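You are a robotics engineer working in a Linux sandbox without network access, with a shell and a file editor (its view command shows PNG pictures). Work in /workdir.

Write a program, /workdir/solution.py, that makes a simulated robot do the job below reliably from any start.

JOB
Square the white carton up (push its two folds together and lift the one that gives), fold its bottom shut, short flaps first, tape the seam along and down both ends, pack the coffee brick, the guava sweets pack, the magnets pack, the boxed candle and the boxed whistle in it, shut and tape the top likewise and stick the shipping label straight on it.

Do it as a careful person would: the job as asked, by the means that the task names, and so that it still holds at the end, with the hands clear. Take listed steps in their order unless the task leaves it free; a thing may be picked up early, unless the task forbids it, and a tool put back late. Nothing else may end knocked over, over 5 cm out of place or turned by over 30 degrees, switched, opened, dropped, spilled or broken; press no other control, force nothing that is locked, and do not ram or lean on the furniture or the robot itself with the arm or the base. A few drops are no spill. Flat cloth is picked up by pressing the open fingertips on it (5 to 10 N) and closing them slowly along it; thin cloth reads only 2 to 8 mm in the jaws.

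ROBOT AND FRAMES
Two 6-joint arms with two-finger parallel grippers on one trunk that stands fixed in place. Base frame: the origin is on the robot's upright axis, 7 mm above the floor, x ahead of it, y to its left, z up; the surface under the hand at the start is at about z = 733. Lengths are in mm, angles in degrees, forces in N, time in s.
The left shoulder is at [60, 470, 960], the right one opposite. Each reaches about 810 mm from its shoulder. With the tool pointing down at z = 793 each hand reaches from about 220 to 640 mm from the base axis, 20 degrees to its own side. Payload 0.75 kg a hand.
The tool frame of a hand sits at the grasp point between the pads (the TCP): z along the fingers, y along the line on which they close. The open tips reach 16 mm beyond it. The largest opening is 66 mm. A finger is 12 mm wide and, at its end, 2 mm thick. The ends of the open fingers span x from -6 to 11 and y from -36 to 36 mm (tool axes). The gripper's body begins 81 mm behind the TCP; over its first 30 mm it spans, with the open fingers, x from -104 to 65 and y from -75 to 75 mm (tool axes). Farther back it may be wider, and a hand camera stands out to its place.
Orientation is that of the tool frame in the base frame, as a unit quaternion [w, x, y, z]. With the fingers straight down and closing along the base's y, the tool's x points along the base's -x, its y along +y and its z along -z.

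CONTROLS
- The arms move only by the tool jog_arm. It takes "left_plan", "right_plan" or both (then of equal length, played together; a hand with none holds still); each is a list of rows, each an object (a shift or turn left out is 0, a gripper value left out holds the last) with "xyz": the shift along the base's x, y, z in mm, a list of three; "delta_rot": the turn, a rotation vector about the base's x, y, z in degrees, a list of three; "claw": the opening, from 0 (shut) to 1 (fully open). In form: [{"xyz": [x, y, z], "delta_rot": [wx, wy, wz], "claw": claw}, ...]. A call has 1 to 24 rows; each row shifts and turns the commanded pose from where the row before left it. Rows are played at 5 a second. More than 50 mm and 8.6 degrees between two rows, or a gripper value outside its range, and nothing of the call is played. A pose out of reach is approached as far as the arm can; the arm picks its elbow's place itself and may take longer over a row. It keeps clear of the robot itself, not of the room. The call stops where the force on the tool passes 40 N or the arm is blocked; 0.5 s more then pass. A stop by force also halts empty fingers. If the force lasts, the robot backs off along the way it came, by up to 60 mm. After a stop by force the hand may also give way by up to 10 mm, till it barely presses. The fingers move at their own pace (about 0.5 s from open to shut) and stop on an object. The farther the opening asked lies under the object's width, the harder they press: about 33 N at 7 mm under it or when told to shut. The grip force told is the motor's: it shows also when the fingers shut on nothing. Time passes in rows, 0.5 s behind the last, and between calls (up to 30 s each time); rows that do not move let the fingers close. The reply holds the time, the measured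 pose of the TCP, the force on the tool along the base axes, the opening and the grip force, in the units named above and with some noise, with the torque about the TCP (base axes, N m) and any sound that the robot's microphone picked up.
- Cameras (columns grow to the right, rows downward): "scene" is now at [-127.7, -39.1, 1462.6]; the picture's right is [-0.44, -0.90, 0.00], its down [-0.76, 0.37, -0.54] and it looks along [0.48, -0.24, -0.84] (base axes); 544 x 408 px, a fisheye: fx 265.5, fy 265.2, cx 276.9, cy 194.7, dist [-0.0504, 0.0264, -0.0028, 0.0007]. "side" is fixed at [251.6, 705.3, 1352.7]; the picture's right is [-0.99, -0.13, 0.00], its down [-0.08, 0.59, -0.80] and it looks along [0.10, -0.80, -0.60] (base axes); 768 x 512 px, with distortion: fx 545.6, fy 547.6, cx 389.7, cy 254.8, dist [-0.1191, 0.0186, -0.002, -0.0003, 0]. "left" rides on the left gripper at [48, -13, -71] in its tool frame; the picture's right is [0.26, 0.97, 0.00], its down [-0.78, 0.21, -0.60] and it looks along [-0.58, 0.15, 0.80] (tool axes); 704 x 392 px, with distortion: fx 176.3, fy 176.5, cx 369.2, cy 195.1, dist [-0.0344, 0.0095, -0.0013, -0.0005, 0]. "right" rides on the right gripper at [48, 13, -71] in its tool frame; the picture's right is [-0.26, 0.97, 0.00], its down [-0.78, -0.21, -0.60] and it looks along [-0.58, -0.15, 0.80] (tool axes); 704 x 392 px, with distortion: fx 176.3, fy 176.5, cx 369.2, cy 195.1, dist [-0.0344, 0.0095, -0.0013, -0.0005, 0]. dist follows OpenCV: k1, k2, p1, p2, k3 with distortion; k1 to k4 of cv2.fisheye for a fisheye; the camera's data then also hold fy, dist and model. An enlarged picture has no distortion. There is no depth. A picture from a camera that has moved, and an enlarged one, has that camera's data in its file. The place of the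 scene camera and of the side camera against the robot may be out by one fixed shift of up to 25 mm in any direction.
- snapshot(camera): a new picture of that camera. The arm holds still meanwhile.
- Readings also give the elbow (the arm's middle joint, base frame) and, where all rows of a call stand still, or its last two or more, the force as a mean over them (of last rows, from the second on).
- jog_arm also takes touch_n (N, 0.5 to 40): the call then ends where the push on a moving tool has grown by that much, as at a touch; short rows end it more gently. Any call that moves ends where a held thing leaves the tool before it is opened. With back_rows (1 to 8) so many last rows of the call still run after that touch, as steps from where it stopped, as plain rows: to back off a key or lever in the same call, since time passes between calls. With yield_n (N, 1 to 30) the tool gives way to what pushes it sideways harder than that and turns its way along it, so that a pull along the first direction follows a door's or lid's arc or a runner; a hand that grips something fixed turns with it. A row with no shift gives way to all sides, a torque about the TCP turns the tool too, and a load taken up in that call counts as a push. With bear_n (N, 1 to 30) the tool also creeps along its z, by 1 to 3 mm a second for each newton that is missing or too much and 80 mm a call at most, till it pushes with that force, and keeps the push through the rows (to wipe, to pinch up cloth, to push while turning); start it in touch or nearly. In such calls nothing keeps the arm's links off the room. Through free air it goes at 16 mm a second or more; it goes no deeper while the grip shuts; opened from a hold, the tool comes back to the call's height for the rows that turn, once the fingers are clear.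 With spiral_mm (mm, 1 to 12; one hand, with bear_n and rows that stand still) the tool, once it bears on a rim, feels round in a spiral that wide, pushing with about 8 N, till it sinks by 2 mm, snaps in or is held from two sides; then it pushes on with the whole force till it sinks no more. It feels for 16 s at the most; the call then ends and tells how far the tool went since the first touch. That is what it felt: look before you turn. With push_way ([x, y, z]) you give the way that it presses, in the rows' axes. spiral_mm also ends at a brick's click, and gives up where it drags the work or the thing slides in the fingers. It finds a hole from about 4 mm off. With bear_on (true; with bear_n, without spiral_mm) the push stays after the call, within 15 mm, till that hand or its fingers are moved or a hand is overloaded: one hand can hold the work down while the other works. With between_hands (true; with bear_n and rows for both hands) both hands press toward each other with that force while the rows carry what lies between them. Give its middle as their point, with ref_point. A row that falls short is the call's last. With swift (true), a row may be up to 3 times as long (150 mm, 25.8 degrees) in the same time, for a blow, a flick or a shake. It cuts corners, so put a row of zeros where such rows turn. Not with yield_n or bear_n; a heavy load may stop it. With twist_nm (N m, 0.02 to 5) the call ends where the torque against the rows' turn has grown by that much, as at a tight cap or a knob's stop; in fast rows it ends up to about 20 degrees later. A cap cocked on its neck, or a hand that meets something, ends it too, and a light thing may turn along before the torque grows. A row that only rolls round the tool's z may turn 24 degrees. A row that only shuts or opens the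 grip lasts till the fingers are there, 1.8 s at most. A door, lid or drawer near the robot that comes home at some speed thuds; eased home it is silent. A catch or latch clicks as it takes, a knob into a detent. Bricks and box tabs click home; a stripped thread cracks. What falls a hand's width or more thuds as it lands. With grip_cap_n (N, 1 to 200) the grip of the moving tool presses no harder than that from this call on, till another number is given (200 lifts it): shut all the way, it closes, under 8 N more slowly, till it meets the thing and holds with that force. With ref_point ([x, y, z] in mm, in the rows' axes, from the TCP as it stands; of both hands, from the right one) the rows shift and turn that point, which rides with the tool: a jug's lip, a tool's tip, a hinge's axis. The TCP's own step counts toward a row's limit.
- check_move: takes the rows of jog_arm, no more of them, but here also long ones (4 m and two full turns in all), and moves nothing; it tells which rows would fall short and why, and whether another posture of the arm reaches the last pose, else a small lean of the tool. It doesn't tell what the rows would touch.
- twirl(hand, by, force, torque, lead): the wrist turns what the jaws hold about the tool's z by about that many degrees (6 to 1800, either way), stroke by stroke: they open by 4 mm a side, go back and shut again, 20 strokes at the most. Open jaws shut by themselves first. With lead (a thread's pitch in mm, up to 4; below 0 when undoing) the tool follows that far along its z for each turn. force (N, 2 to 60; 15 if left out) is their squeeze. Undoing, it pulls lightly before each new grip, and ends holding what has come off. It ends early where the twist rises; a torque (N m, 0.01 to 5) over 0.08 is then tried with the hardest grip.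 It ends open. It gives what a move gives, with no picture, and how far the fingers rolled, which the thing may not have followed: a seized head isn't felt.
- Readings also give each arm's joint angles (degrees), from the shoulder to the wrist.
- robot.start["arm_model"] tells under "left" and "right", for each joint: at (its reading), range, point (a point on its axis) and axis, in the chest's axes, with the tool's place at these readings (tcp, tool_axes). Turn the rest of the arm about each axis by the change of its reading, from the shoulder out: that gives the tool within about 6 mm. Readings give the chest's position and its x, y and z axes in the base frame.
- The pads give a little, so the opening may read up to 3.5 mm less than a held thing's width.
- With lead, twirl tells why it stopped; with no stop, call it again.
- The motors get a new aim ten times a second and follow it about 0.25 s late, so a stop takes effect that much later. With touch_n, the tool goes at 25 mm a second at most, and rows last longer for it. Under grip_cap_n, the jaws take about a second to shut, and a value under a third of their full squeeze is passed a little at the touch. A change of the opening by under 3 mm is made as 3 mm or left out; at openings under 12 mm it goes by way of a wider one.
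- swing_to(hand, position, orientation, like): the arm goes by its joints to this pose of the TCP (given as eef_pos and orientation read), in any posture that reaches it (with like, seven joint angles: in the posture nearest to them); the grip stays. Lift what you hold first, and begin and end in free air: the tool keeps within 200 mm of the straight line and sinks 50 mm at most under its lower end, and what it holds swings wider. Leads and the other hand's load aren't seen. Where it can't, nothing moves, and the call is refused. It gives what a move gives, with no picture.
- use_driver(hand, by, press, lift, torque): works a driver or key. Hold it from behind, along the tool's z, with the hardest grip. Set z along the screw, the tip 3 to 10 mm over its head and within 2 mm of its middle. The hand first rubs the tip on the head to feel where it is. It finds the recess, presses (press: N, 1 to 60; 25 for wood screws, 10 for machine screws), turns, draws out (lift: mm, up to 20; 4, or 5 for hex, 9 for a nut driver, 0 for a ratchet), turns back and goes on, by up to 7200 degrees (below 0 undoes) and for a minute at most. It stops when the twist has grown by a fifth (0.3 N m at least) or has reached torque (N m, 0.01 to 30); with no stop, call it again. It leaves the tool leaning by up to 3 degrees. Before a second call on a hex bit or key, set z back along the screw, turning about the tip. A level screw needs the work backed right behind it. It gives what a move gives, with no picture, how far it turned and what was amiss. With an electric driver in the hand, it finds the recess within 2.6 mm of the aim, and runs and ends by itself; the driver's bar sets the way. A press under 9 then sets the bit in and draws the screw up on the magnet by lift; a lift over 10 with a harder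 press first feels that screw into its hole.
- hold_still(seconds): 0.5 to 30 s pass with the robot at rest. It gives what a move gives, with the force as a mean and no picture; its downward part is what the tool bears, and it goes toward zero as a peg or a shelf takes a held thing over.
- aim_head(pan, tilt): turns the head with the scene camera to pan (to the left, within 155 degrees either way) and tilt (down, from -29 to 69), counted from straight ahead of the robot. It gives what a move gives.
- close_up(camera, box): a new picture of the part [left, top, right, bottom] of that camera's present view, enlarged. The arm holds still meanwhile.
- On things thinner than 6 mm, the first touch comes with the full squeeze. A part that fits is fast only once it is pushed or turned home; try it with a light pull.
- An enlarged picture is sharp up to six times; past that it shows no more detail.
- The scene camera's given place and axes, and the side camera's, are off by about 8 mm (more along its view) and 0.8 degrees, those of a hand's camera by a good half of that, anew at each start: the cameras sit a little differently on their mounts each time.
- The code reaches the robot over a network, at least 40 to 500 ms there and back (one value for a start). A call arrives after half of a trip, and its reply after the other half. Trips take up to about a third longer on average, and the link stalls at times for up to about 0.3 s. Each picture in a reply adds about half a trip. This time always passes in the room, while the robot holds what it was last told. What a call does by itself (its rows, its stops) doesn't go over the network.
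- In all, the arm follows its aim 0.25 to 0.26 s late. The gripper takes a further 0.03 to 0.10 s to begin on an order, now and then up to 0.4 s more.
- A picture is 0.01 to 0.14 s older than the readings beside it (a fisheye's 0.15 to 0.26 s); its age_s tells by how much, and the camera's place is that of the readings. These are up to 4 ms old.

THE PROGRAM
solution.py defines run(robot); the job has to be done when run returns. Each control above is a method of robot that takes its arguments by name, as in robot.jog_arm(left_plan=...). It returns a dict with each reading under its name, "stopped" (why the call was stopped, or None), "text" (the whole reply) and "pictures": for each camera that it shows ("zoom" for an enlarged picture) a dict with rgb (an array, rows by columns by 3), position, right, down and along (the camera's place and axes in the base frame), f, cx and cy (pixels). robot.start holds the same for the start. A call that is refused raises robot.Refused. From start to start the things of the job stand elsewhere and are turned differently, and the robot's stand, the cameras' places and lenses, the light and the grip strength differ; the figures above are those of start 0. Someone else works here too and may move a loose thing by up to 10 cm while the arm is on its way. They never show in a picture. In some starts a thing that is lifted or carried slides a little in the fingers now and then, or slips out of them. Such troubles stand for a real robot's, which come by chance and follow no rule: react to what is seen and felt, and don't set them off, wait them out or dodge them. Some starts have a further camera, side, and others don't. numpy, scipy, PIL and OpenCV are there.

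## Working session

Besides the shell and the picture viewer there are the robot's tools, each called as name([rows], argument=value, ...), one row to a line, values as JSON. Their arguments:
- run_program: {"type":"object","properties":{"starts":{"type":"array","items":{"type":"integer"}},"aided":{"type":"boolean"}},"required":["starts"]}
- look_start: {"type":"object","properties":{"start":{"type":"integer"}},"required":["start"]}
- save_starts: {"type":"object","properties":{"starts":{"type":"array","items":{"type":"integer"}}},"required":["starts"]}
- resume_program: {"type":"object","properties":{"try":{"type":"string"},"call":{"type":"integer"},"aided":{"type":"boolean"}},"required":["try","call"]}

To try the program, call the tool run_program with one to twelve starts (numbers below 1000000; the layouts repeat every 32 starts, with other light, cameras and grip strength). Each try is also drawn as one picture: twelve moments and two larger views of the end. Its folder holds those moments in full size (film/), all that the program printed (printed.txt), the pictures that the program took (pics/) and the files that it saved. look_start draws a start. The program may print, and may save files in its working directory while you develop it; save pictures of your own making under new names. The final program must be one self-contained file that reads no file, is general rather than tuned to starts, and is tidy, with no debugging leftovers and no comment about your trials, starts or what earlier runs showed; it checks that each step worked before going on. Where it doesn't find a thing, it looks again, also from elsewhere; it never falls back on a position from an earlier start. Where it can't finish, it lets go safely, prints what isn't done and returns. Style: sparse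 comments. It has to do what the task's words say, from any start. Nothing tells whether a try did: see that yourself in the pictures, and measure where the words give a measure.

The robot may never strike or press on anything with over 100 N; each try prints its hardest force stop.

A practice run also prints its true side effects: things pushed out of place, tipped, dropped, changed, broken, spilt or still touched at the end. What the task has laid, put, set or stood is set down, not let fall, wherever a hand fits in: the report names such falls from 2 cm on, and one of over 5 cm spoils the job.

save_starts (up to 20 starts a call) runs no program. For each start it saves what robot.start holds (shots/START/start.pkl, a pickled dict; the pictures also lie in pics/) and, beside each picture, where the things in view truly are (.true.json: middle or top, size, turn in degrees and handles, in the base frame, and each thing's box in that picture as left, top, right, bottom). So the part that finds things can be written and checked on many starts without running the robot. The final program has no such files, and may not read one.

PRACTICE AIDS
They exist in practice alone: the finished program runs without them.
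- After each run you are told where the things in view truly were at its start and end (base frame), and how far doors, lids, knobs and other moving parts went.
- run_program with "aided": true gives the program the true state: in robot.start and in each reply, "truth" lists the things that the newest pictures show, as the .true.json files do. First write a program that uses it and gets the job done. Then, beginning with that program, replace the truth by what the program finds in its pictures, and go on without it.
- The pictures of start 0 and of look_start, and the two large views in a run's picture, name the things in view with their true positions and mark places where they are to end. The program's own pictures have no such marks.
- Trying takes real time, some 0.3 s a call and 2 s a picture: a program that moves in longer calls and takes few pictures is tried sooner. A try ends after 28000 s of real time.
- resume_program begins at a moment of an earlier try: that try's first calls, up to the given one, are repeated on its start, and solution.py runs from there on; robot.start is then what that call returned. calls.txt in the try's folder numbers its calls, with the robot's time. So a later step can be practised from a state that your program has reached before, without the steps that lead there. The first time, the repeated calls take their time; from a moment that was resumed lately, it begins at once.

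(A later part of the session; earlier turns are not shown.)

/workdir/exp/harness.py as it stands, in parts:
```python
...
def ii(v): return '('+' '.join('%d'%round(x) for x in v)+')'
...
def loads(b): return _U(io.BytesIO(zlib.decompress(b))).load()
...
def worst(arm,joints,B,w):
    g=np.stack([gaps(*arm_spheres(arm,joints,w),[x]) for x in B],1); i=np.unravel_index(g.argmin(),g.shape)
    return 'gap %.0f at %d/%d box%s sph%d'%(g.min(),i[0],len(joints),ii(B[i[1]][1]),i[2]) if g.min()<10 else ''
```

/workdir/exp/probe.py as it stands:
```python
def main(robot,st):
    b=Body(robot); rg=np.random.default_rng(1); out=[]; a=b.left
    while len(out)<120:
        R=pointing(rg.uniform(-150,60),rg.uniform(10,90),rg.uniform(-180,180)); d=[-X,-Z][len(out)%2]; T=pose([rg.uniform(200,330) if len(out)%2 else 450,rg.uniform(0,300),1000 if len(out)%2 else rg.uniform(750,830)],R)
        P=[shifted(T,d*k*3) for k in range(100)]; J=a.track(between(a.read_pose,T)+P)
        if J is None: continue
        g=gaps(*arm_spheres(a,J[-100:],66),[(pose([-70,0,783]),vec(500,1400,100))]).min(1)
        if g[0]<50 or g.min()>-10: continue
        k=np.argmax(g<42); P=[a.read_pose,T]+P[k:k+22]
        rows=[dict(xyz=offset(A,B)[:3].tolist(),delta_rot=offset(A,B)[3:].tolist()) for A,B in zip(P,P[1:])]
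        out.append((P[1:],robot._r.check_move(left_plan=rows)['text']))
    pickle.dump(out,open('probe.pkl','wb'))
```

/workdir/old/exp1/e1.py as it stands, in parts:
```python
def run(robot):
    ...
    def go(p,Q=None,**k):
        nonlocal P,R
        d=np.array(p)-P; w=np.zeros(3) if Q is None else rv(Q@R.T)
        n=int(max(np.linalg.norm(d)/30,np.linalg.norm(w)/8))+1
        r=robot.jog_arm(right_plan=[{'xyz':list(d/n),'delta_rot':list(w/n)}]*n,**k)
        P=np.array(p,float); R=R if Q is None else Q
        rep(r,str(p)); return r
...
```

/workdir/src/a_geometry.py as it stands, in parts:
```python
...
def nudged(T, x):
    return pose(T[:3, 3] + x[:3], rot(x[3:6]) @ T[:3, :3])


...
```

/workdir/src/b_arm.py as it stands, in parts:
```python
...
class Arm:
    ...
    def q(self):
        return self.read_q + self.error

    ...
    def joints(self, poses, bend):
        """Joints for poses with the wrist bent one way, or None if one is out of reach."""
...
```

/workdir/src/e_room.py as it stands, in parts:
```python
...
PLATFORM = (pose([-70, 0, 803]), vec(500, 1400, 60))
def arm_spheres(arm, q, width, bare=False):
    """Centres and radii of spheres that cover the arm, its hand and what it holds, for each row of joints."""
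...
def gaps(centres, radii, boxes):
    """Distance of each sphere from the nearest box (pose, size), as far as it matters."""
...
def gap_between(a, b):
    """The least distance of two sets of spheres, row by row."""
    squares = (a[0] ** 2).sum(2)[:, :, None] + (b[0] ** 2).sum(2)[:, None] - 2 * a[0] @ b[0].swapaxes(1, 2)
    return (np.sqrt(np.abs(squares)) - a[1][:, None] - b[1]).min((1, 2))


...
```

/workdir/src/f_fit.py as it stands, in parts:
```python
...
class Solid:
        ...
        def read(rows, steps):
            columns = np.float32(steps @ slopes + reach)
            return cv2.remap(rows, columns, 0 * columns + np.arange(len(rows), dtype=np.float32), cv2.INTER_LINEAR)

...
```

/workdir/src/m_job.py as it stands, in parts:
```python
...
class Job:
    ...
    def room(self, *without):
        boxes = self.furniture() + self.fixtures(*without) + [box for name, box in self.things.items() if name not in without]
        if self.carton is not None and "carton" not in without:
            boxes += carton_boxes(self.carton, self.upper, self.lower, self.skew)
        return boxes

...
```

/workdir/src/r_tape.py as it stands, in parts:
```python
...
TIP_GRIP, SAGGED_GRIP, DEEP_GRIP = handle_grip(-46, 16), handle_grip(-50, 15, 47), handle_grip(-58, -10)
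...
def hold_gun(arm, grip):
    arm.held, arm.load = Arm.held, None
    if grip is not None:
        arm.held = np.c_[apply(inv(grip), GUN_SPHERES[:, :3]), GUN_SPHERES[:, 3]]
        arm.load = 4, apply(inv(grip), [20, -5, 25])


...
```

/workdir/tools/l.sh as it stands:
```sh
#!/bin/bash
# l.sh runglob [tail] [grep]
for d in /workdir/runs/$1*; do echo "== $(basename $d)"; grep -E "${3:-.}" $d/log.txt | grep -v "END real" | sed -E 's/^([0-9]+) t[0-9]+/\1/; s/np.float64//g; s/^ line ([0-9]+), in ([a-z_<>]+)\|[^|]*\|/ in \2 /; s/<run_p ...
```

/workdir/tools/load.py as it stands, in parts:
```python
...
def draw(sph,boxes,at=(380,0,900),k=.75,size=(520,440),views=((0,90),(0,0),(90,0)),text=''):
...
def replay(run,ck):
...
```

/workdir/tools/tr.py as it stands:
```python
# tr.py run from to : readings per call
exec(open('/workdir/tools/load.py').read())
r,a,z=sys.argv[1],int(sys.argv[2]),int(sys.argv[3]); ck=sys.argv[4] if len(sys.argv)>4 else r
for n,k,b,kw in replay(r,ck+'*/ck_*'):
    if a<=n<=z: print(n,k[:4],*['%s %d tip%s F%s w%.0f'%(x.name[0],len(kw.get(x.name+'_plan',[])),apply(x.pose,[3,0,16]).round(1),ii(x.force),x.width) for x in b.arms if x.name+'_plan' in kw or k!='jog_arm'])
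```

```bash
cd /workdir && python3 tools/tr.py 089_start19 294 318; ls runs/089_start19/ | grep -E "^o_(029|03[01])"; ls runs/089_start19/pics | tail -80 | head -30; ls runs/089_start19/film; cat tools/mont.py
```

```text
294 jog_ l 10 tip[292.5 -97.7 963.8] F(0 -3 4) w66
295 jog_ l 6 tip[292.2 -93.2 940.6] F(0 3 24) w66
297 jog_ r 8 tip[ 464.1 -379.1 1057.6] F(0 0 0) w15
298 jog_ r 2 tip[ 464.  -378.8 1057.4] F(0 -1 -1) w15
299 jog_ r 2 tip[ 463.5 -378.5 1056.8] F(3 0 -5) w15
300 jog_ r 2 tip[ 463.2 -377.9 1055.8] F(6 0 -6) w15
301 jog_ r 2 tip[ 461.7 -376.8 1058.5] F(4 1 -8) w15
303 jog_ r 8 tip[ 454.3 -352.2 1067.1] F(4 -1 -6) w15
304 jog_ r 15 tip[ 445.9 -335.5 1121.8] F(1 0 -9) w15
305 jog_ r 24 tip[ 424.6 -263.5 1171.1] F(-3 -5 -6) w15
306 jog_ r 5 tip[ 418.3 -245.  1173.4] F(-2 -8 -5) w15
307 jog_ r 2 tip[ 418.3 -245.  1173.4] F(-2 -8 -6) w15
308 jog_ r 2 tip[ 420.9 -244.  1169.1] F(-1 -8 -4) w15
309 jog_ r 2 tip[ 421.4 -244.1 1166.6] F(0 -10 -2) w15
310 jog_ r 2 tip[ 420.6 -243.  1166.2] F(0 -10 0) w16
312 jog_ r 5 tip[ 417.5 -240.9 1150.3] F(1 -8 3) w17
313 jog_ r 18 tip[ 412.6 -199.9 1139.2] F(3 -1 0) w23
314 hold l 0 tip[292.7 -93.1 940.6] F(-1 5 5) w66 r 0 tip[ 413.  -201.  1138.9] F(4 -2 -1) w22
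315 jog_ l 3 tip[292.7 -93.1 940.6] F(-2 6 5) w66
316 jog_ l 7 tip[ 289.6  -72.1 1025.9] F(2 -5 0) w66
317 jog_ l 21 tip[ 295.1  491.1 1103.3] F(5 -1 2) w66
o_0296_0.jpg
o_0302_0.jpg
o_0311_0.jpg
192_zoom.json
192_zoom.png
194_zoom.json
194_zoom.png
203_zoom.json
203_zoom.png
206_zoom.json
206_zoom.png
233_zoom.json
233_zoom.png
236_zoom.json
236_zoom.png
245_zoom.json
245_zoom.png
250_zoom.json
250_zoom.png
257_zoom.json
257_zoom.png
259_zoom.json
259_zoom.png
294_zoom.json
294_zoom.png
312_zoom.json
312_zoom.png
320_zoom.json
320_zoom.png
339_zoom.json
339_zoom.png
345_zoom.json
345_zoom.png
00_0s.png
01_25s.png
02_57s.png
03_95s.png
04_121s.png
05_151s.png
06_195s.png
07_241s.png
08_299s.png
09_414s.png
10_516s.png
11_619s.png
import sys,glob,cv2,numpy as np,os
def mont(files,out,cols=3,w=520):
    ims=[]
    for f in files:
        im=cv2.imread(f) if isinstance(f,str) else f
        s=w/im.shape[1]; im=cv2.resize(im,None,fx=s,fy=s,interpolation=cv2.INTER_AREA if s<1 else cv2.INTER_CUBIC)
        if isinstance(f,str): cv2.putText(im,os.path.basename(f)[:-4],(4,16),0,0.5,(0,255,255),1)
        ims.append(im[:,:w])
    rows=[]
    for i in range(0,len(ims),cols):
        r=ims[i:i+cols]; h=max(x.shape[0] for x in r)
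        row=np.zeros((h,w*cols,3),np.uint8)
        for j,x in enumerate(r): row[:x.shape[0],j*w:j*w+x.shape[1]]=x
        rows.append(row)
    cv2.imwrite(out,np.vstack(rows))
if __name__=='__main__':
    mont(sys.argv[3:],'/workdir/view/m.png',int(sys.argv[1]),int(sys.argv[2]))
```

```bash
cd /workdir && d=runs/089_start19; python3 tools/mont.py 2 640 $d/o_0296_0.jpg $d/o_0302_0.jpg $d/o_0311_0.jpg $d/o_0327_2.jpg
```

```text
(no output)
```

View /workdir/view/m.png

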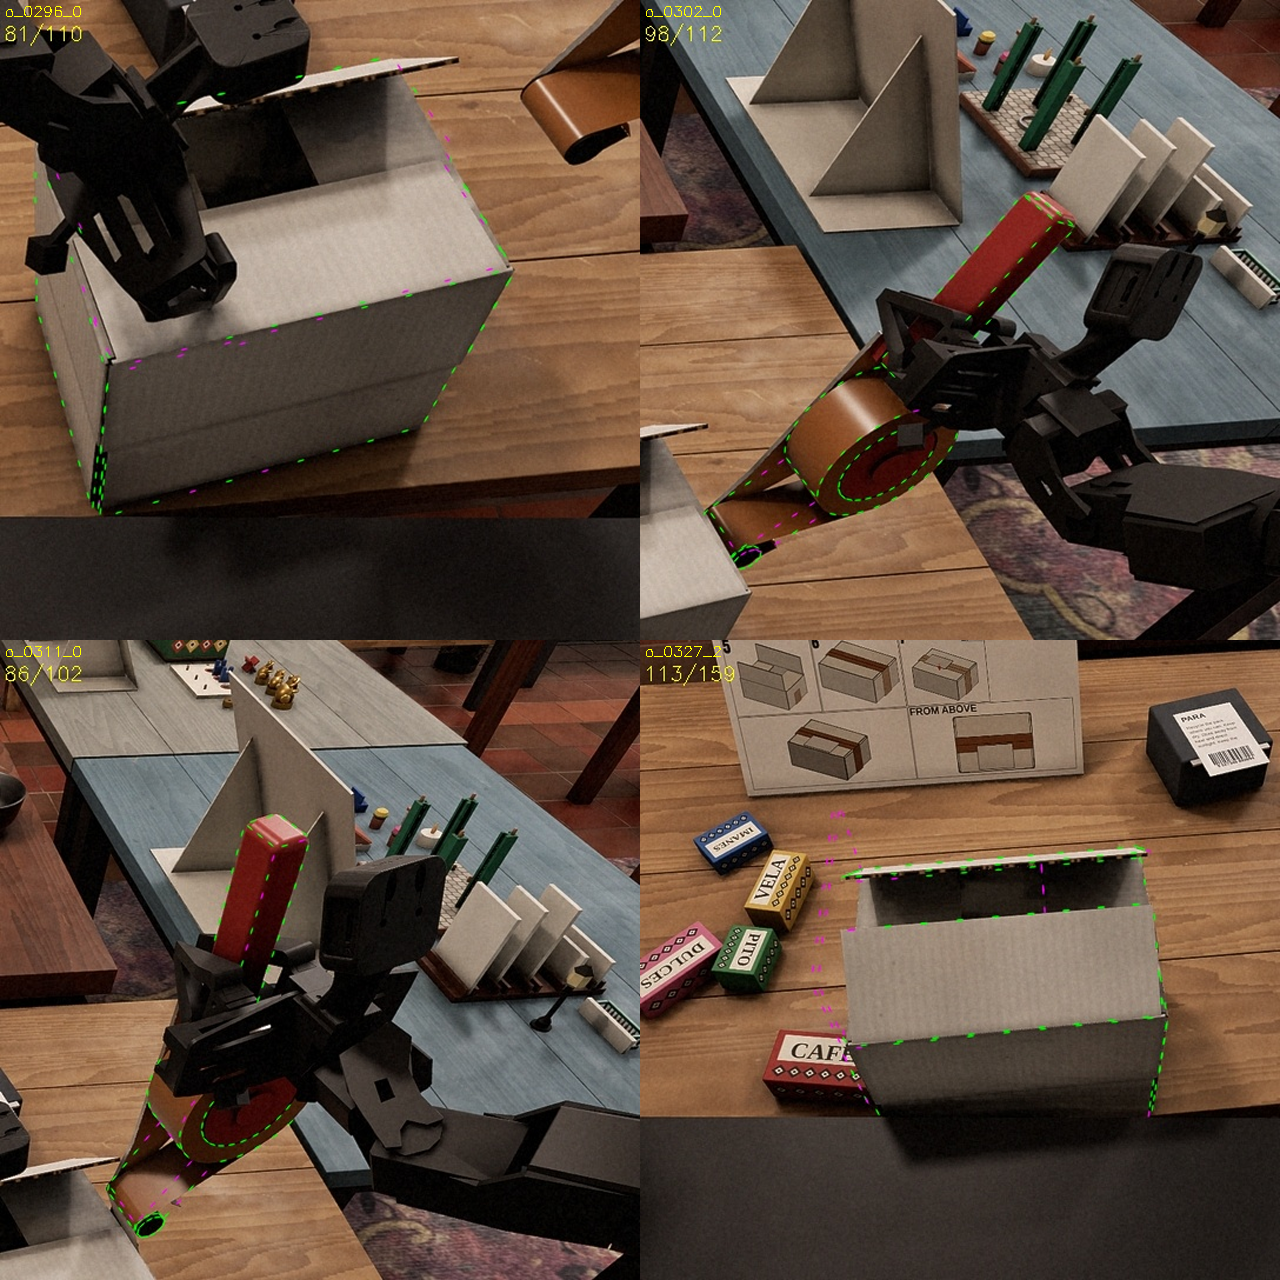

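```bash
cd /workdir && W=220 tools/l.sh 089_start29 400 | awk '$1>=476 && $1<=533' | head -20; python3 tools/tr.py 089_start29 503 511; W=400 tools/l.sh 089_start4 400 | awk '$1>=88 && $1<=92'; cat tools/load.py
```

```text
477 CHECKPOINT fold2 real 1118
478 see_gun 104/118 (0 -1 -0; 0.7)
478 easiest right (-12,) 10.99 (20 10 92 160 -73 -14) 
493 see_held_gun 89/103 roller err (-1 -4 4) slid (-3 8 -2 -2 -15 -1) 21.80
500 see_held_gun 93/101 roller err (0 -2 4) slid (-2 5 0 1 1 0) 21.80
506 deep 15.30 (2 3 2)
509 TEXT ['stopped in row 6 (right hand): the arm was blocked; the commanded pose is now the measured one']
509 TROUBLE a move was stopped: stopped in row 6 (right hand): the arm was blocked; the commanded pose is now the measured one tape_seam:2196>lay_tape:1854>fly:1217>travel:804
515 see_carton 123/148 at (347 -151 106) err (0 -2 0 0) skew -1 (83 46 90 47) W88 B[90 90? 90 90?] T[89 89 47 46]
533 see_label 9/9! 0/20! 0/40! 0/0! 0/52! 0/107! 0/78! FAILED
533 TROUBLE the label is not to be seen recover:2231>look_round:1356>see_label:1294
503 jog_ r 2 tip[ 286.6  200.1 1125.8] F(1 1 1) w42
504 jog_ r 3 tip[ 286.6  200.  1125.8] F(-1 -1 1) w28
505 jog_ r 3 tip[ 286.1  200.5 1121.2] F(-2 -2 2) w28
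506 jog_ r 3 tip[ 290.   199.2 1121. ] F(2 3 2) w15
507 jog_ l 4 tip[ 296.7  129.8 1158.2] F(0 0 2) w66 r 4 tip[ 287.6  199.9 1120. ] F(5 8 -4) w15
508 jog_ l 5 tip[ 289.3  208.1 1184.8] F(4 -2 1) w66
509 jog_ r 24 tip[ 393.   130.5 1051.3] F(-6 -5 1) w15
510 hold l 0 tip[ 289.4  208.2 1184.8] F(0 0 0) w66 r 0 tip[ 392.5  130.9 1052.2] F(-4 -6 0) w15
511 jog_ l 3 tip[ 289.4  208.2 1184.8] F(0 0 0) w66
89 see_carton 116/126 at (409 96 87) err (1 -2 0 0) skew 5 (43 0 1 -1) W86 B[44 0 0? 0] T[0? 0 0? 0]
90 CHECKPOINT square real 206
90 easiest left (105,) 8.26 (1 44 112 -97 -84 40) gap 9 at 0/16 box(100 50 30) sph43
90 easiest right (105,) 9.03 (30 45 107 114 69 -140) 
91 TEXT ["left hand out of reach, approached as far as the arm can: row 10 (row 10: the arm would meet the robot's body; short by 4.0 mm and 0.0 degrees)"]
91 TROUBLE a move was stopped: out of reach stand_up:1545>carry:1531>fly:1217>travel:795
import glob,pickle,sys,json,time
sys.path.insert(0,'/workdir/tools')
from truth import *
from mont import mont
for _f in sorted(glob.glob('/workdir/src/*.py')): exec(compile(open(_f).read(),_f,'exec'))
np.set_printoptions(precision=2,suppress=True,linewidth=200)
exec(open('/workdir/exp/harness.py').read()); exec(open('/workdir/exp/lib1.py').read()); SPY=None
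np.set_printoptions(precision=2,suppress=True,linewidth=200)
def kept(pat): return [loads(open(f,'rb').read()) for f in sorted(glob.glob('/workdir/runs/'+pat))]
def ortho(p,F,xr,yr,z,res=4,grid=10):
    xs=np.arange(xr[0],xr[1],1/res); ys=np.arange(yr[1],yr[0],-1/res)
    P=np.stack([*np.meshgrid(xs,ys),np.full((len(ys),len(xs)),z)],-1)
    im=p.sample(apply(F,P))[...,::-1].copy(); ov=im.copy()
    for x in range(xr[0],xr[1],grid):
        cv2.line(ov,(int((x-xr[0])*res),0),(int((x-xr[0])*res),9999),(255,255,0),1)
        if x%(2*grid)==0:
            for i in(im,ov): cv2.putText(i,str(x),(int((x-xr[0])*res),12),0,.4,(255,255,255))
    for y in range(yr[0],yr[1],grid):
        cv2.line(ov,(0,int((yr[1]-y)*res)),(9999,int((yr[1]-y)*res)),(255,255,0),1)
        if y%(2*grid)==0:
            for i in(im,ov): cv2.putText(i,str(y),(0,int((yr[1]-y)*res)),0,.4,(255,255,255))
    return cv2.addWeighted(im,.7,ov,.3,0)
def arms():
    st=start(0); A=Arm('left',st),Arm('right',st)
    for a in A: a.aim=PARKED
    return A
def draw(sph,boxes,at=(380,0,900),k=.75,size=(520,440),views=((0,90),(0,0),(90,0)),text=''):
    out=[]
    for az,el in views:
        R=rz(az)@ry(el); right,up,dep=-R[:,1],R[:,2],R[:,0]
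        im=np.full((size[1],size[0],3),255,np.uint8)
        px=lambda P:np.int32(np.c_[(P-at)@right*k+size[0]/2,-(P-at)@up*k+size[1]/2])
        for (c,r),col in zip(sph,((200,120,60),(60,60,200))):
            c=c.reshape(-1,3); r=np.resize(r,len(c)); g=gaps(c,r,boxes)
            for p,rr,gg in zip(px(c),r,g): cv2.circle(im,tuple(map(int,p)),max(1,int(rr*k)),col if gg>-1 else (255,0,255),1 if gg>-1 else 2)
        for T,s in boxes:
            P=px(apply(T,box_corners(s)))
            for i in range(8):
                for b_ in(1,2,4):
                    if not i&b_: cv2.line(im,tuple(map(int,P[i])),tuple(map(int,P[i|b_])),(0,0,0))
        cv2.putText(im,text,(3,14),0,.5,(0,100,0)); im[-1]=0; im[:,-1]=0; out.append(im)
    return np.hstack(out)
def replay(run,ck):
    global SPY
    class S: T={}; fresh=set(); n=0; t=0
    SPY=S(); st,SPY.T=loads(open(glob.glob(f'/workdir/runs/{ck}')[0],'rb').read()); b=st[0]
    for n,k,r,kw in pickle.load(open(glob.glob(f'/workdir/runs/{run}*/trace.pkl')[0],'rb')):
        Spy.note(SPY,r); SPY.n=n; SPY.t=r.get('time_s',0)
        if 'left_eef_pos' in r:
            for a in b.arms: a.read(r)
            yield n,k,b,kw
```

```bash
cd /workdir && cat > /tmp/a.py <<'E'
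exec(open('/workdir/tools/load.py').read())
for n,k,b,kw in replay('089_start29','089_start29/ck_fold2*'):
    if n in(508,509):
        L,R=b.arms; hold_gun(R,DEEP_GRIP)
        job=loads(open(glob.glob('/workdir/runs/089_start29/ck_fold2*')[0],'rb').read())[0][1]
        s=[arm_spheres(a,a.q,a.width) for a in b.arms]
        print(n,ii(R.q),gap_between(*s),worst(R,np.array([R.q]),job.room(),15),gaps(*s[1],job.room()).min())
        if n==509:
            for r in kw['right_plan'][:9]: print(ii(r['xyz']),ii(r['delta_rot']))
            cv2.imwrite('/workdir/view/a.png',draw(s,job.room()[1:],at=(330,0,1000),k=.6))
E
python3 /tmp/a.py; ls runs/089_start29 | grep -E "^o_05[1-3]"; grep -E "^ *(509|510)\b" runs/089_start29/calls.txt | cut -c1-300
```

```text
508 (62 40 67 -49 -47 48) [59.34]  60.0
509 (52 36 80 -46 -45 47) [146.49]  60.0
(31 -19 -6) (-2 1 -4)
(26 -21 5) (0 1 -3)
(24 -22 5) (0 1 -3)
(22 -23 4) (0 1 -3)
(21 -25 3) (0 1 -3)
(19 -26 3) (0 1 -3)
(17 -26 2) (0 1 -3)
(15 -27 1) (0 1 -3)
(13 -28 1) (0 1 -3)
o_0515_0.jpg
o_0533_0.jpg
o_0533_1.jpg
o_0533_10.jpg
o_0533_11.jpg
o_0533_12.jpg
o_0533_2.jpg
o_0533_3.jpg
o_0533_4.jpg
o_0533_5.jpg
o_0533_6.jpg
o_0533_7.jpg
o_0533_8.jpg
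o_0533_9.jpg
o_0535_0.jpg
509 1010.3 s jog_arm
510 1011.9 s hold_still
```

View /workdir/view/a.png

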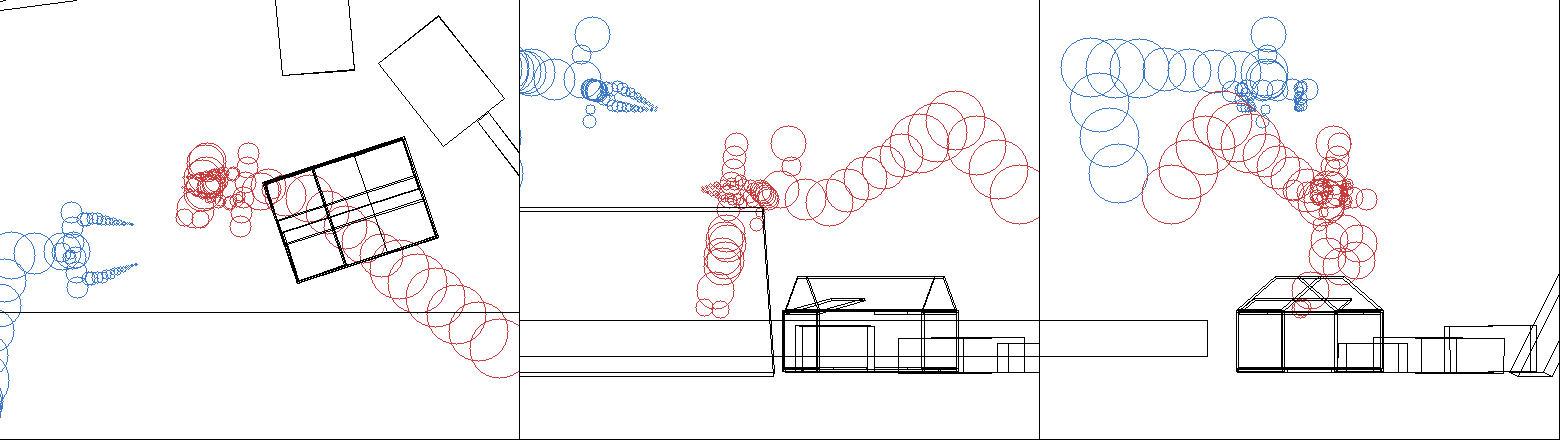

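```bash
cd /workdir && d=runs/089_start29; python3 tools/mont.py 3 520 $d/o_0500_0.jpg $d/o_0515_0.jpg $d/o_0533_0.jpg $d/film/1[01]*.png; python3 - <<'E'
import pickle
for n,k,r,kw in pickle.load(open('/workdir/runs/089_start29/trace.pkl','rb')):
    if n in(507,508,509,510): print(n,r['time_s'],r['right_eef_pos'],r['right_joint angles'],r['right_wrist_torque'],r['stopped'])
E
```

```text
507 1007.0 [286.4, 187.1, 1120.4] [62.0, 40.1, 0.0, 65.8, -49.4, -46.0, 50.0] [-0.05, 0.11, -0.09] None
508 1008.6 [286.3, 187.1, 1120.4] [62.0, 40.1, 0.0, 65.8, -49.4, -46.0, 50.0] [-0.01, 0.12, -0.08] None
509 1010.3 [389.2, 118.4, 1053.8] [52.2, 36.6, 0.0, 79.8, -46.5, -44.0, 49.3] [-0.01, 0.15, -0.14] stopped in row 6 (right hand): the arm was blocked; the commanded pose is now the measured one
510 1011.9 [388.8, 118.8, 1054.7] [52.2, 36.6, 0.0, 79.6, -46.7, -44.0, 49.3] [0.03, 0.13, -0.14] None
```

View /workdir/view/m.png

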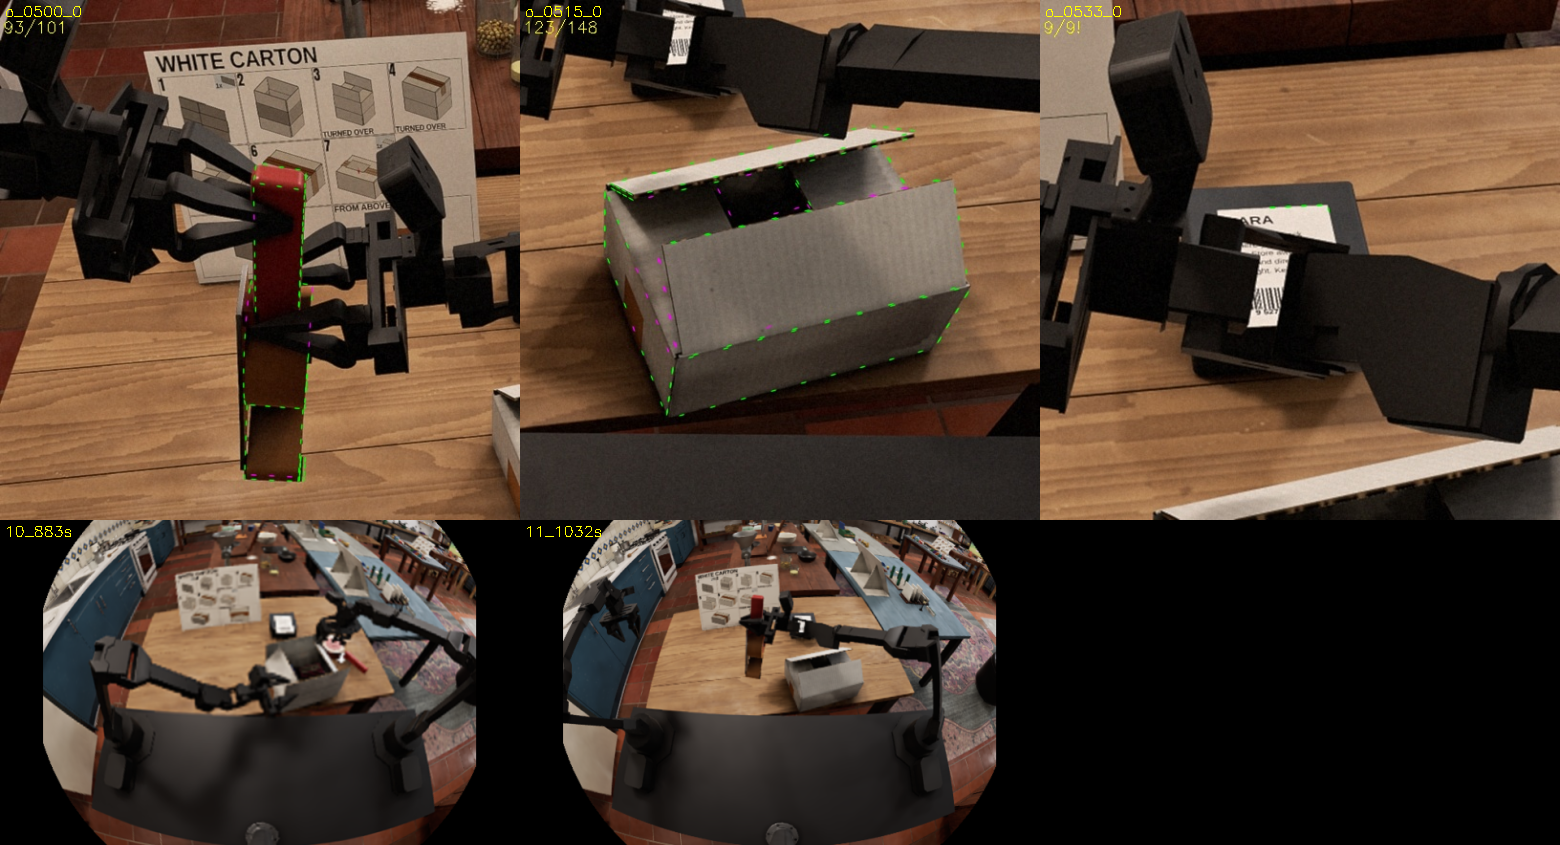

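```bash
cd /workdir && cat > /tmp/a.py <<'E'
exec(open('/workdir/tools/load.py').read())
for n,k,b,kw in replay('089_start4','089_start4/ck_square*'):
    L,R=b.arms
    if n==90: c0=L.command; print(ii(L.q),L.error)
    if n==91:
        print(len(kw['left_plan']),ii(L.q),ii(L.read_pose[:3,3]))
        T=c0
        for i,r in enumerate(kw['left_plan']):
            T=nudged(T,np.r_[r['xyz'],r['delta_rot']]); q=L.joints([T],np.sign(L.q[4]))
            g=gaps(*arm_spheres(L,q,66*r.get('claw',1)),[PLATFORM])
            print(i+1,ii(T[:3,3]),ii(q[0]),r.get('claw'),'%.0f'%g.min(),g.argmin())
E
python3 /tmp/a.py; cat src/s_pack.py
```

```text
(5 35 156 -64 -90 -10) [ 0.13  0.41 -0.61 -0.27 -0.05 -1.87]
24 (-32 19 162 -102 -85 -1) (252 361 910)
1 (290 280 872) (1 32 157 -69 -89 -7) 0.0 27 42
2 (288 291 879) (-3 30 158 -73 -89 -6) 0.0 31 42
3 (286 302 885) (-7 29 159 -76 -88 -5) 0.0 34 42
4 (282 312 891) (-11 27 159 -80 -88 -4) 0.0 37 42
5 (278 322 896) (-15 25 160 -84 -87 -3) 0.0 40 42
6 (273 331 901) (-19 23 161 -88 -87 -3) 0.0 40 43
7 (267 340 905) (-23 22 161 -92 -86 -2) 0.0 37 43
8 (261 349 908) (-26 20 162 -96 -86 -1) 0.0 33 43
9 (254 356 910) (-30 18 163 -100 -85 0) 0.0 31 43
10 (247 364 912) (-34 17 163 -104 -85 1) 0.0 28 43
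11 (247 364 912) (-34 17 163 -104 -85 1) 1.0 28 43
12 (262 366 903) (-31 20 159 -103 -85 5) 1.0 34 43
13 (275 367 898) (-29 21 156 -103 -85 8) 1.0 45 43
14 (288 366 894) (-26 22 152 -102 -85 11) 1.0 58 43
15 (302 364 890) (-24 24 148 -102 -85 14) 1.0 60 49
16 (315 361 887) (-21 25 145 -101 -85 18) 1.0 60 49
17 (329 356 884) (-19 26 141 -101 -85 21) 1.0 60 49
18 (343 349 882) (-16 27 138 -100 -85 24) 1.0 60 49
19 (356 341 880) (-14 29 134 -100 -85 28) 1.0 60 49
20 (369 332 878) (-11 30 131 -99 -85 31) 1.0 60 49
21 (381 321 877) (-9 31 127 -99 -85 34) 1.0 60 49
22 (393 309 877) (-6 33 124 -98 -85 37) 1.0 60 49
23 (404 296 877) (-4 34 120 -98 -85 41) 1.0 60 49
24 (414 281 878) (-1 35 117 -97 -85 44) 1.0 60 49
# ---------------------------------------------------------------- packing

SLOTS = {"coffee brick": (57, -37, 0), "guava sweets pack": (-55, -37, 0), "boxed candle": (55, 40, 0),
         "boxed whistle": (-40, 40, 0), "magnets pack": (55, -37, 36)}
GENTLE_GRIP = 12


def thing_grip(size, turn, pitch, along=0, askew=0, lean=0):
    """The tool in a thing's frame. Fingers that come askew or leaning turn the thing as they close."""
    height = TIP * cos(pitch) + 8 * abs(sin(pitch)) + max(size[2] - 20, 7, 33 * abs(sin(lean)) + 2)
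    return pose([along * size[0], 0, height - size[2] / 2], rz(turn + askew) @ rx(lean) @ ry(pitch) @ DOWN)


def hold_thing(arm, grip, size):
    centres = [(x * (size[0] - size[1]) / 2, 0, 0) for x in (-1, 0, 1)]
    arm.held = np.c_[apply(inv(grip), centres), [norm(size[1:]) / 2] * 3]


def slot_pose(name, size, turn, lean):
    """A thing in the carton's frame, tipped toward the middle on its inner edge so that the hand fits in."""
    row = np.sign(SLOTS[name][1])
    edge = SLOTS[name] + vec(0, -row * size[1] / 2, 1.5 * BOARD - HALF_HEIGHT + 1)
    return pose(edge, rx(row * lean)) @ pose(size * [0, row, 1] / 2, rz(turn))


def ways_to_grip(job, arm, place, size, boxes, *choices):
    return ranked(arm, lambda *c: from_above(place @ thing_grip(size, *c), 70), choices, boxes, OPENING, touching=job.furniture()[:1])


def ways_to_lift(job, name, arms, boxes):
    """Lists of (arm, grip, joints over the thing), from plain grips to those for a thing at the end of the reach."""
    place, size = job.things[name]
    turns = range(0, 360, 90 if size[0] < OPENING - 5 else 180)

    def fits(arm, hold):
        q = arm.postures(place @ thing_grip(size, *hold))[0]
        return not any(hold[3:]) or gaps(*arm_spheres(arm, q, OPENING), [(place, size)]).min() > 0

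    def cost(score, hold):
        return np.abs(hold[1:]) @ [1 / 15, 15, 1 / 6, 1 / 4] - min(score, 8)

    for choices in (((0, 180), range(-60, 61, 15), (0, -0.2, 0.2), [0], [0]),
                    (turns, range(-60, 61, 15), (0, -0.2, 0.2), (0, -12, 12, -24, 24), (0, -10, 10, -20, 20))):
        ways = []
        for arm in arms:
            found = ways_to_grip(job, arm, place, size, boxes, *choices)
            found = sorted((w for w in found if w[0] > -3 and fits(arm, w[1])), key=lambda w: cost(*w[:2]))
            ways += [(arm, hold, q) for _, hold, q in found[:4]]
        yield ways


def ways_into_carton(job, name, C):
    """For each arm and pitch of the grip with which a thing goes into its slot: the score and how it lies there."""
    size, boxes = job.things[name][1], carton_boxes(C)
    walls = [job.platform] + boxes[::3] + boxes[1::3]
    ways = {}
    for arm, pitch in itertools.product(job.body.arms, range(-30, 31, 10)):
        def way(*lie):
            return from_above(C @ slot_pose(name, size, *lie) @ thing_grip(size, 0, pitch), 200 - SLOTS[name][2])
        found = ranked(arm, way, [(0, 180), (16, 19)], walls, size[1] + 8)
        if found and found[0][0] > -9:
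            ways[arm, pitch] = found[0]
    return ways


def packing_plan(job, name, place, ways, boxes):
    """Score, arm, grip, joints over the thing and lie in the slot, for a thing that lies at this place."""
    plans = [(min(score - 6, fit) + 0.2 * fit, arm, grip, q, ((lie[0] + grip[0]) % 360, lie[1]))
             for (arm, pitch), (fit, lie, _) in ways.items()
             for score, grip, q in ways_to_grip(job, arm, place, job.things[name][1], boxes, (0, 180), [pitch]) if score > 0]
    return max(plans, key=lambda plan: plan[0], default=None)


def pick(job, name, arm, hold, q):
    body = job.body
    job.park(body.other(arm))
    job.fly((arm, q, OPENING))
    place, size = job.see_thing(name, arm)
    grip = thing_grip(size, *hold)
    body.line(arm, shifted(place @ grip, size[2] * Z), step=15)
    body.settle(arm)
    body.line(arm, place @ grip, step=8)
    body.grip(arm, 0, grip_cap_n=GENTLE_GRIP)
    log("picked", name, arm.width, err(arm))
    if not -9 < arm.width - size[0 if hold[0] % 180 else 1] < 4 + 10 * any(hold[3:]):
        raise Failed(f"the {name} is not in the fingers")
    grip = thing_grip(size, *hold[:3])
    hold_thing(arm, grip, size)
    job.carried = name, arm, grip
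    body.line(arm, shifted(arm.target, 70 * Z), step=15)
    return grip


def put(job, name, arm, grip, place, height):
    body, size = job.body, job.things[name][1]
    job.fly((arm, from_above(place @ grip, height), None), without=[name])
    body.settle(arm, within=2.5)
    grip = job.see_held(name, arm, grip)
    body.line(arm, *from_above(shifted(place @ grip, 25 * Z), height - 25), step=15)
    body.line(arm, place @ grip, step=5, learn=False)
    body.grip(arm, arm.width + 9)
    arm.held, job.carried = Arm.held, None
    job.things[name] = place, size
    body.line(arm, shifted(place @ grip, height * Z), step=15)
    trace_thing(job, name, place, arm)


def free_spots(job, name, xs, ys, z, keep_free):
    """Poses for a thing outside these boxes, with room for fingers beside it and beside the others; the handiest first."""
    size = job.things[name][1]
    solid = job.room("carton", name)[2:]
    keep_free = keep_free + [(T, s + [0, 44, 0]) for other, (T, s) in job.things.items() if other != name]
    grid = list(itertools.product(np.linspace(-0.5, 0.5, 5), np.linspace(-0.5, 0.5, 5), [0]))
    poses = np.array([pose([x, y, z + size[2] / 2], rz(turn)) for x, y, turn in itertools.product(xs, ys, range(-90, 90, 15))])

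    def spread(extent):
        return (extent * grid) @ poses[:, :3, :3].swapaxes(1, 2) + poses[:, None, :3, 3]

    foot, fingers = spread(size + 12), spread(vec(40, size[1] + 50, 0))
    room = np.min([gaps(foot, 0, solid + keep_free), gaps(fingers, 0, solid), job.inland(foot) - 6], (0, 2))
    outward = poses[:, :3, 3] - job.body.left.shoulder
    scores = np.minimum(room, 12) - np.abs(wrap(heading(poses[:, :3, 0].T) - heading(outward.T), 180)) / 30 - norm(outward[:, :2] - [270, -50], axis=1) / 25
    return [poses[k] for k in np.argsort(-scores) if room[k] > 0]


def move_aside(job, name, C, ways, keep_free):
    """Sets a thing down outside these boxes: where it can be packed from, or else where the left hand gets it."""
    left = job.body.left
    place, size = job.things[name]
    boxes = job.room(name)[1:]
    later = job.room("carton", name)[1:] + carton_boxes(C)
    carton = [(T, s + 20) for T, s in carton_boxes(job.carton, job.upper, job.lower, job.skew)]
    on_table = free_spots(job, name, range(250, 620, 15), range(-200, 560, 15), job.table, keep_free + carton)
    ready = (T for T in on_table[::len(on_table) // 150 + 1] if packing_plan(job, name, T, ways, later))
    relays = on_table[:60:5]
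    if job.skew > 75:
        x, y = job.carton[:2, 3]
        relays += free_spots(job, name, [x - 30, x], y + np.arange(-60, 121, 30), job.table + 12, [])[::2]
    if distance_between(job.things[name], keep_free) > 0 or place[2, 3] - size[2] / 2 > job.table + 6:
        relays = [T for T in relays if norm(T[:3, 3] - left.shoulder) < norm(place[:3, 3] - left.shoulder) - 40 or T[2, 3] < place[2, 3] - 6]
    goals = [goal @ pose(R=rz(turn)) for goal in [*itertools.islice(ready, 12), *relays] for turn in (0, 180)]
    for lifts in ways_to_lift(job, name, job.body.arms, boxes):
        for T, (arm, hold, q) in itertools.product(goals, lifts):
            if any(way[0] > 0 for way in ways_to_grip(job, arm, T, size, boxes, *[[c] for c in hold[:3]])):
                log("plan aside", name[:9], arm.name, hold, ii(place[:2, 3]), ii(T[:2, 3]))
                put(job, name, arm, pick(job, name, arm, hold, q), T, 70)
                job.see_thing(name, arm, anywhere=True)
                return True
    return False


def make_room(job):
    """Moves the things that lie in the way of the work, or that the left hand could not get at later."""
    x, y, head = job.places["packing"]
    C = carton_pose(x, y, job.table + UPRIGHT, head)
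    area = squaring_area(job, job.places["squaring"])
    area += [patch(job, job.places["work"], 300, 230), patch(job, job.places["packing"], 310, 290, (0, -10))]
    ways = {name: ways_into_carton(job, name, C) for name in SLOTS}

    def misplaced(name):
        later = job.room("carton", name)[1:] + carton_boxes(C)
        return distance_between(job.things[name], area) < 0 or not (
            packing_plan(job, name, job.things[name][0], ways[name], later) or any(ways_to_lift(job, name, [job.body.left], later)))

    for _ in range(12):
        names = sorted(SLOTS, key=lambda name: norm(job.things[name][0][:3, 3] - job.carton[:3, 3]))
        if not any(misplaced(name) and move_aside(job, name, C, ways[name], area) for name in names):
            break
    log("plan left", [n for n in SLOTS if misplaced(n)])


def pack_one(job):
    """Packs the next thing that a hand can take to its slot, or else moves one to where it can."""
    names = [name for name in SLOTS if name in job.things and (not SLOTS[name][2] or "coffee brick" in job.packed)]
    ways = {name: ways_into_carton(job, name, job.carton) for name in names}
    for name in names:
        place, size = job.things[name]
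        plan = packing_plan(job, name, place, ways[name], job.room(name)[1:])
        if plan:
            score, arm, hold, q, lie = plan
            log("plan", name[:9], arm.name[0], hold, round(score))
            grip = pick(job, name, arm, hold, q)
            put(job, name, arm, grip, job.see_carton() @ slot_pose(name, size, *lie), 200 - SLOTS[name][2])
            job.packed[name] = job.things.pop(name)
            return
    if not any(move_aside(job, name, job.carton, ways[name], []) for name in names):
        raise Failed(f"no hand can take the {names[0]} to the carton")
```

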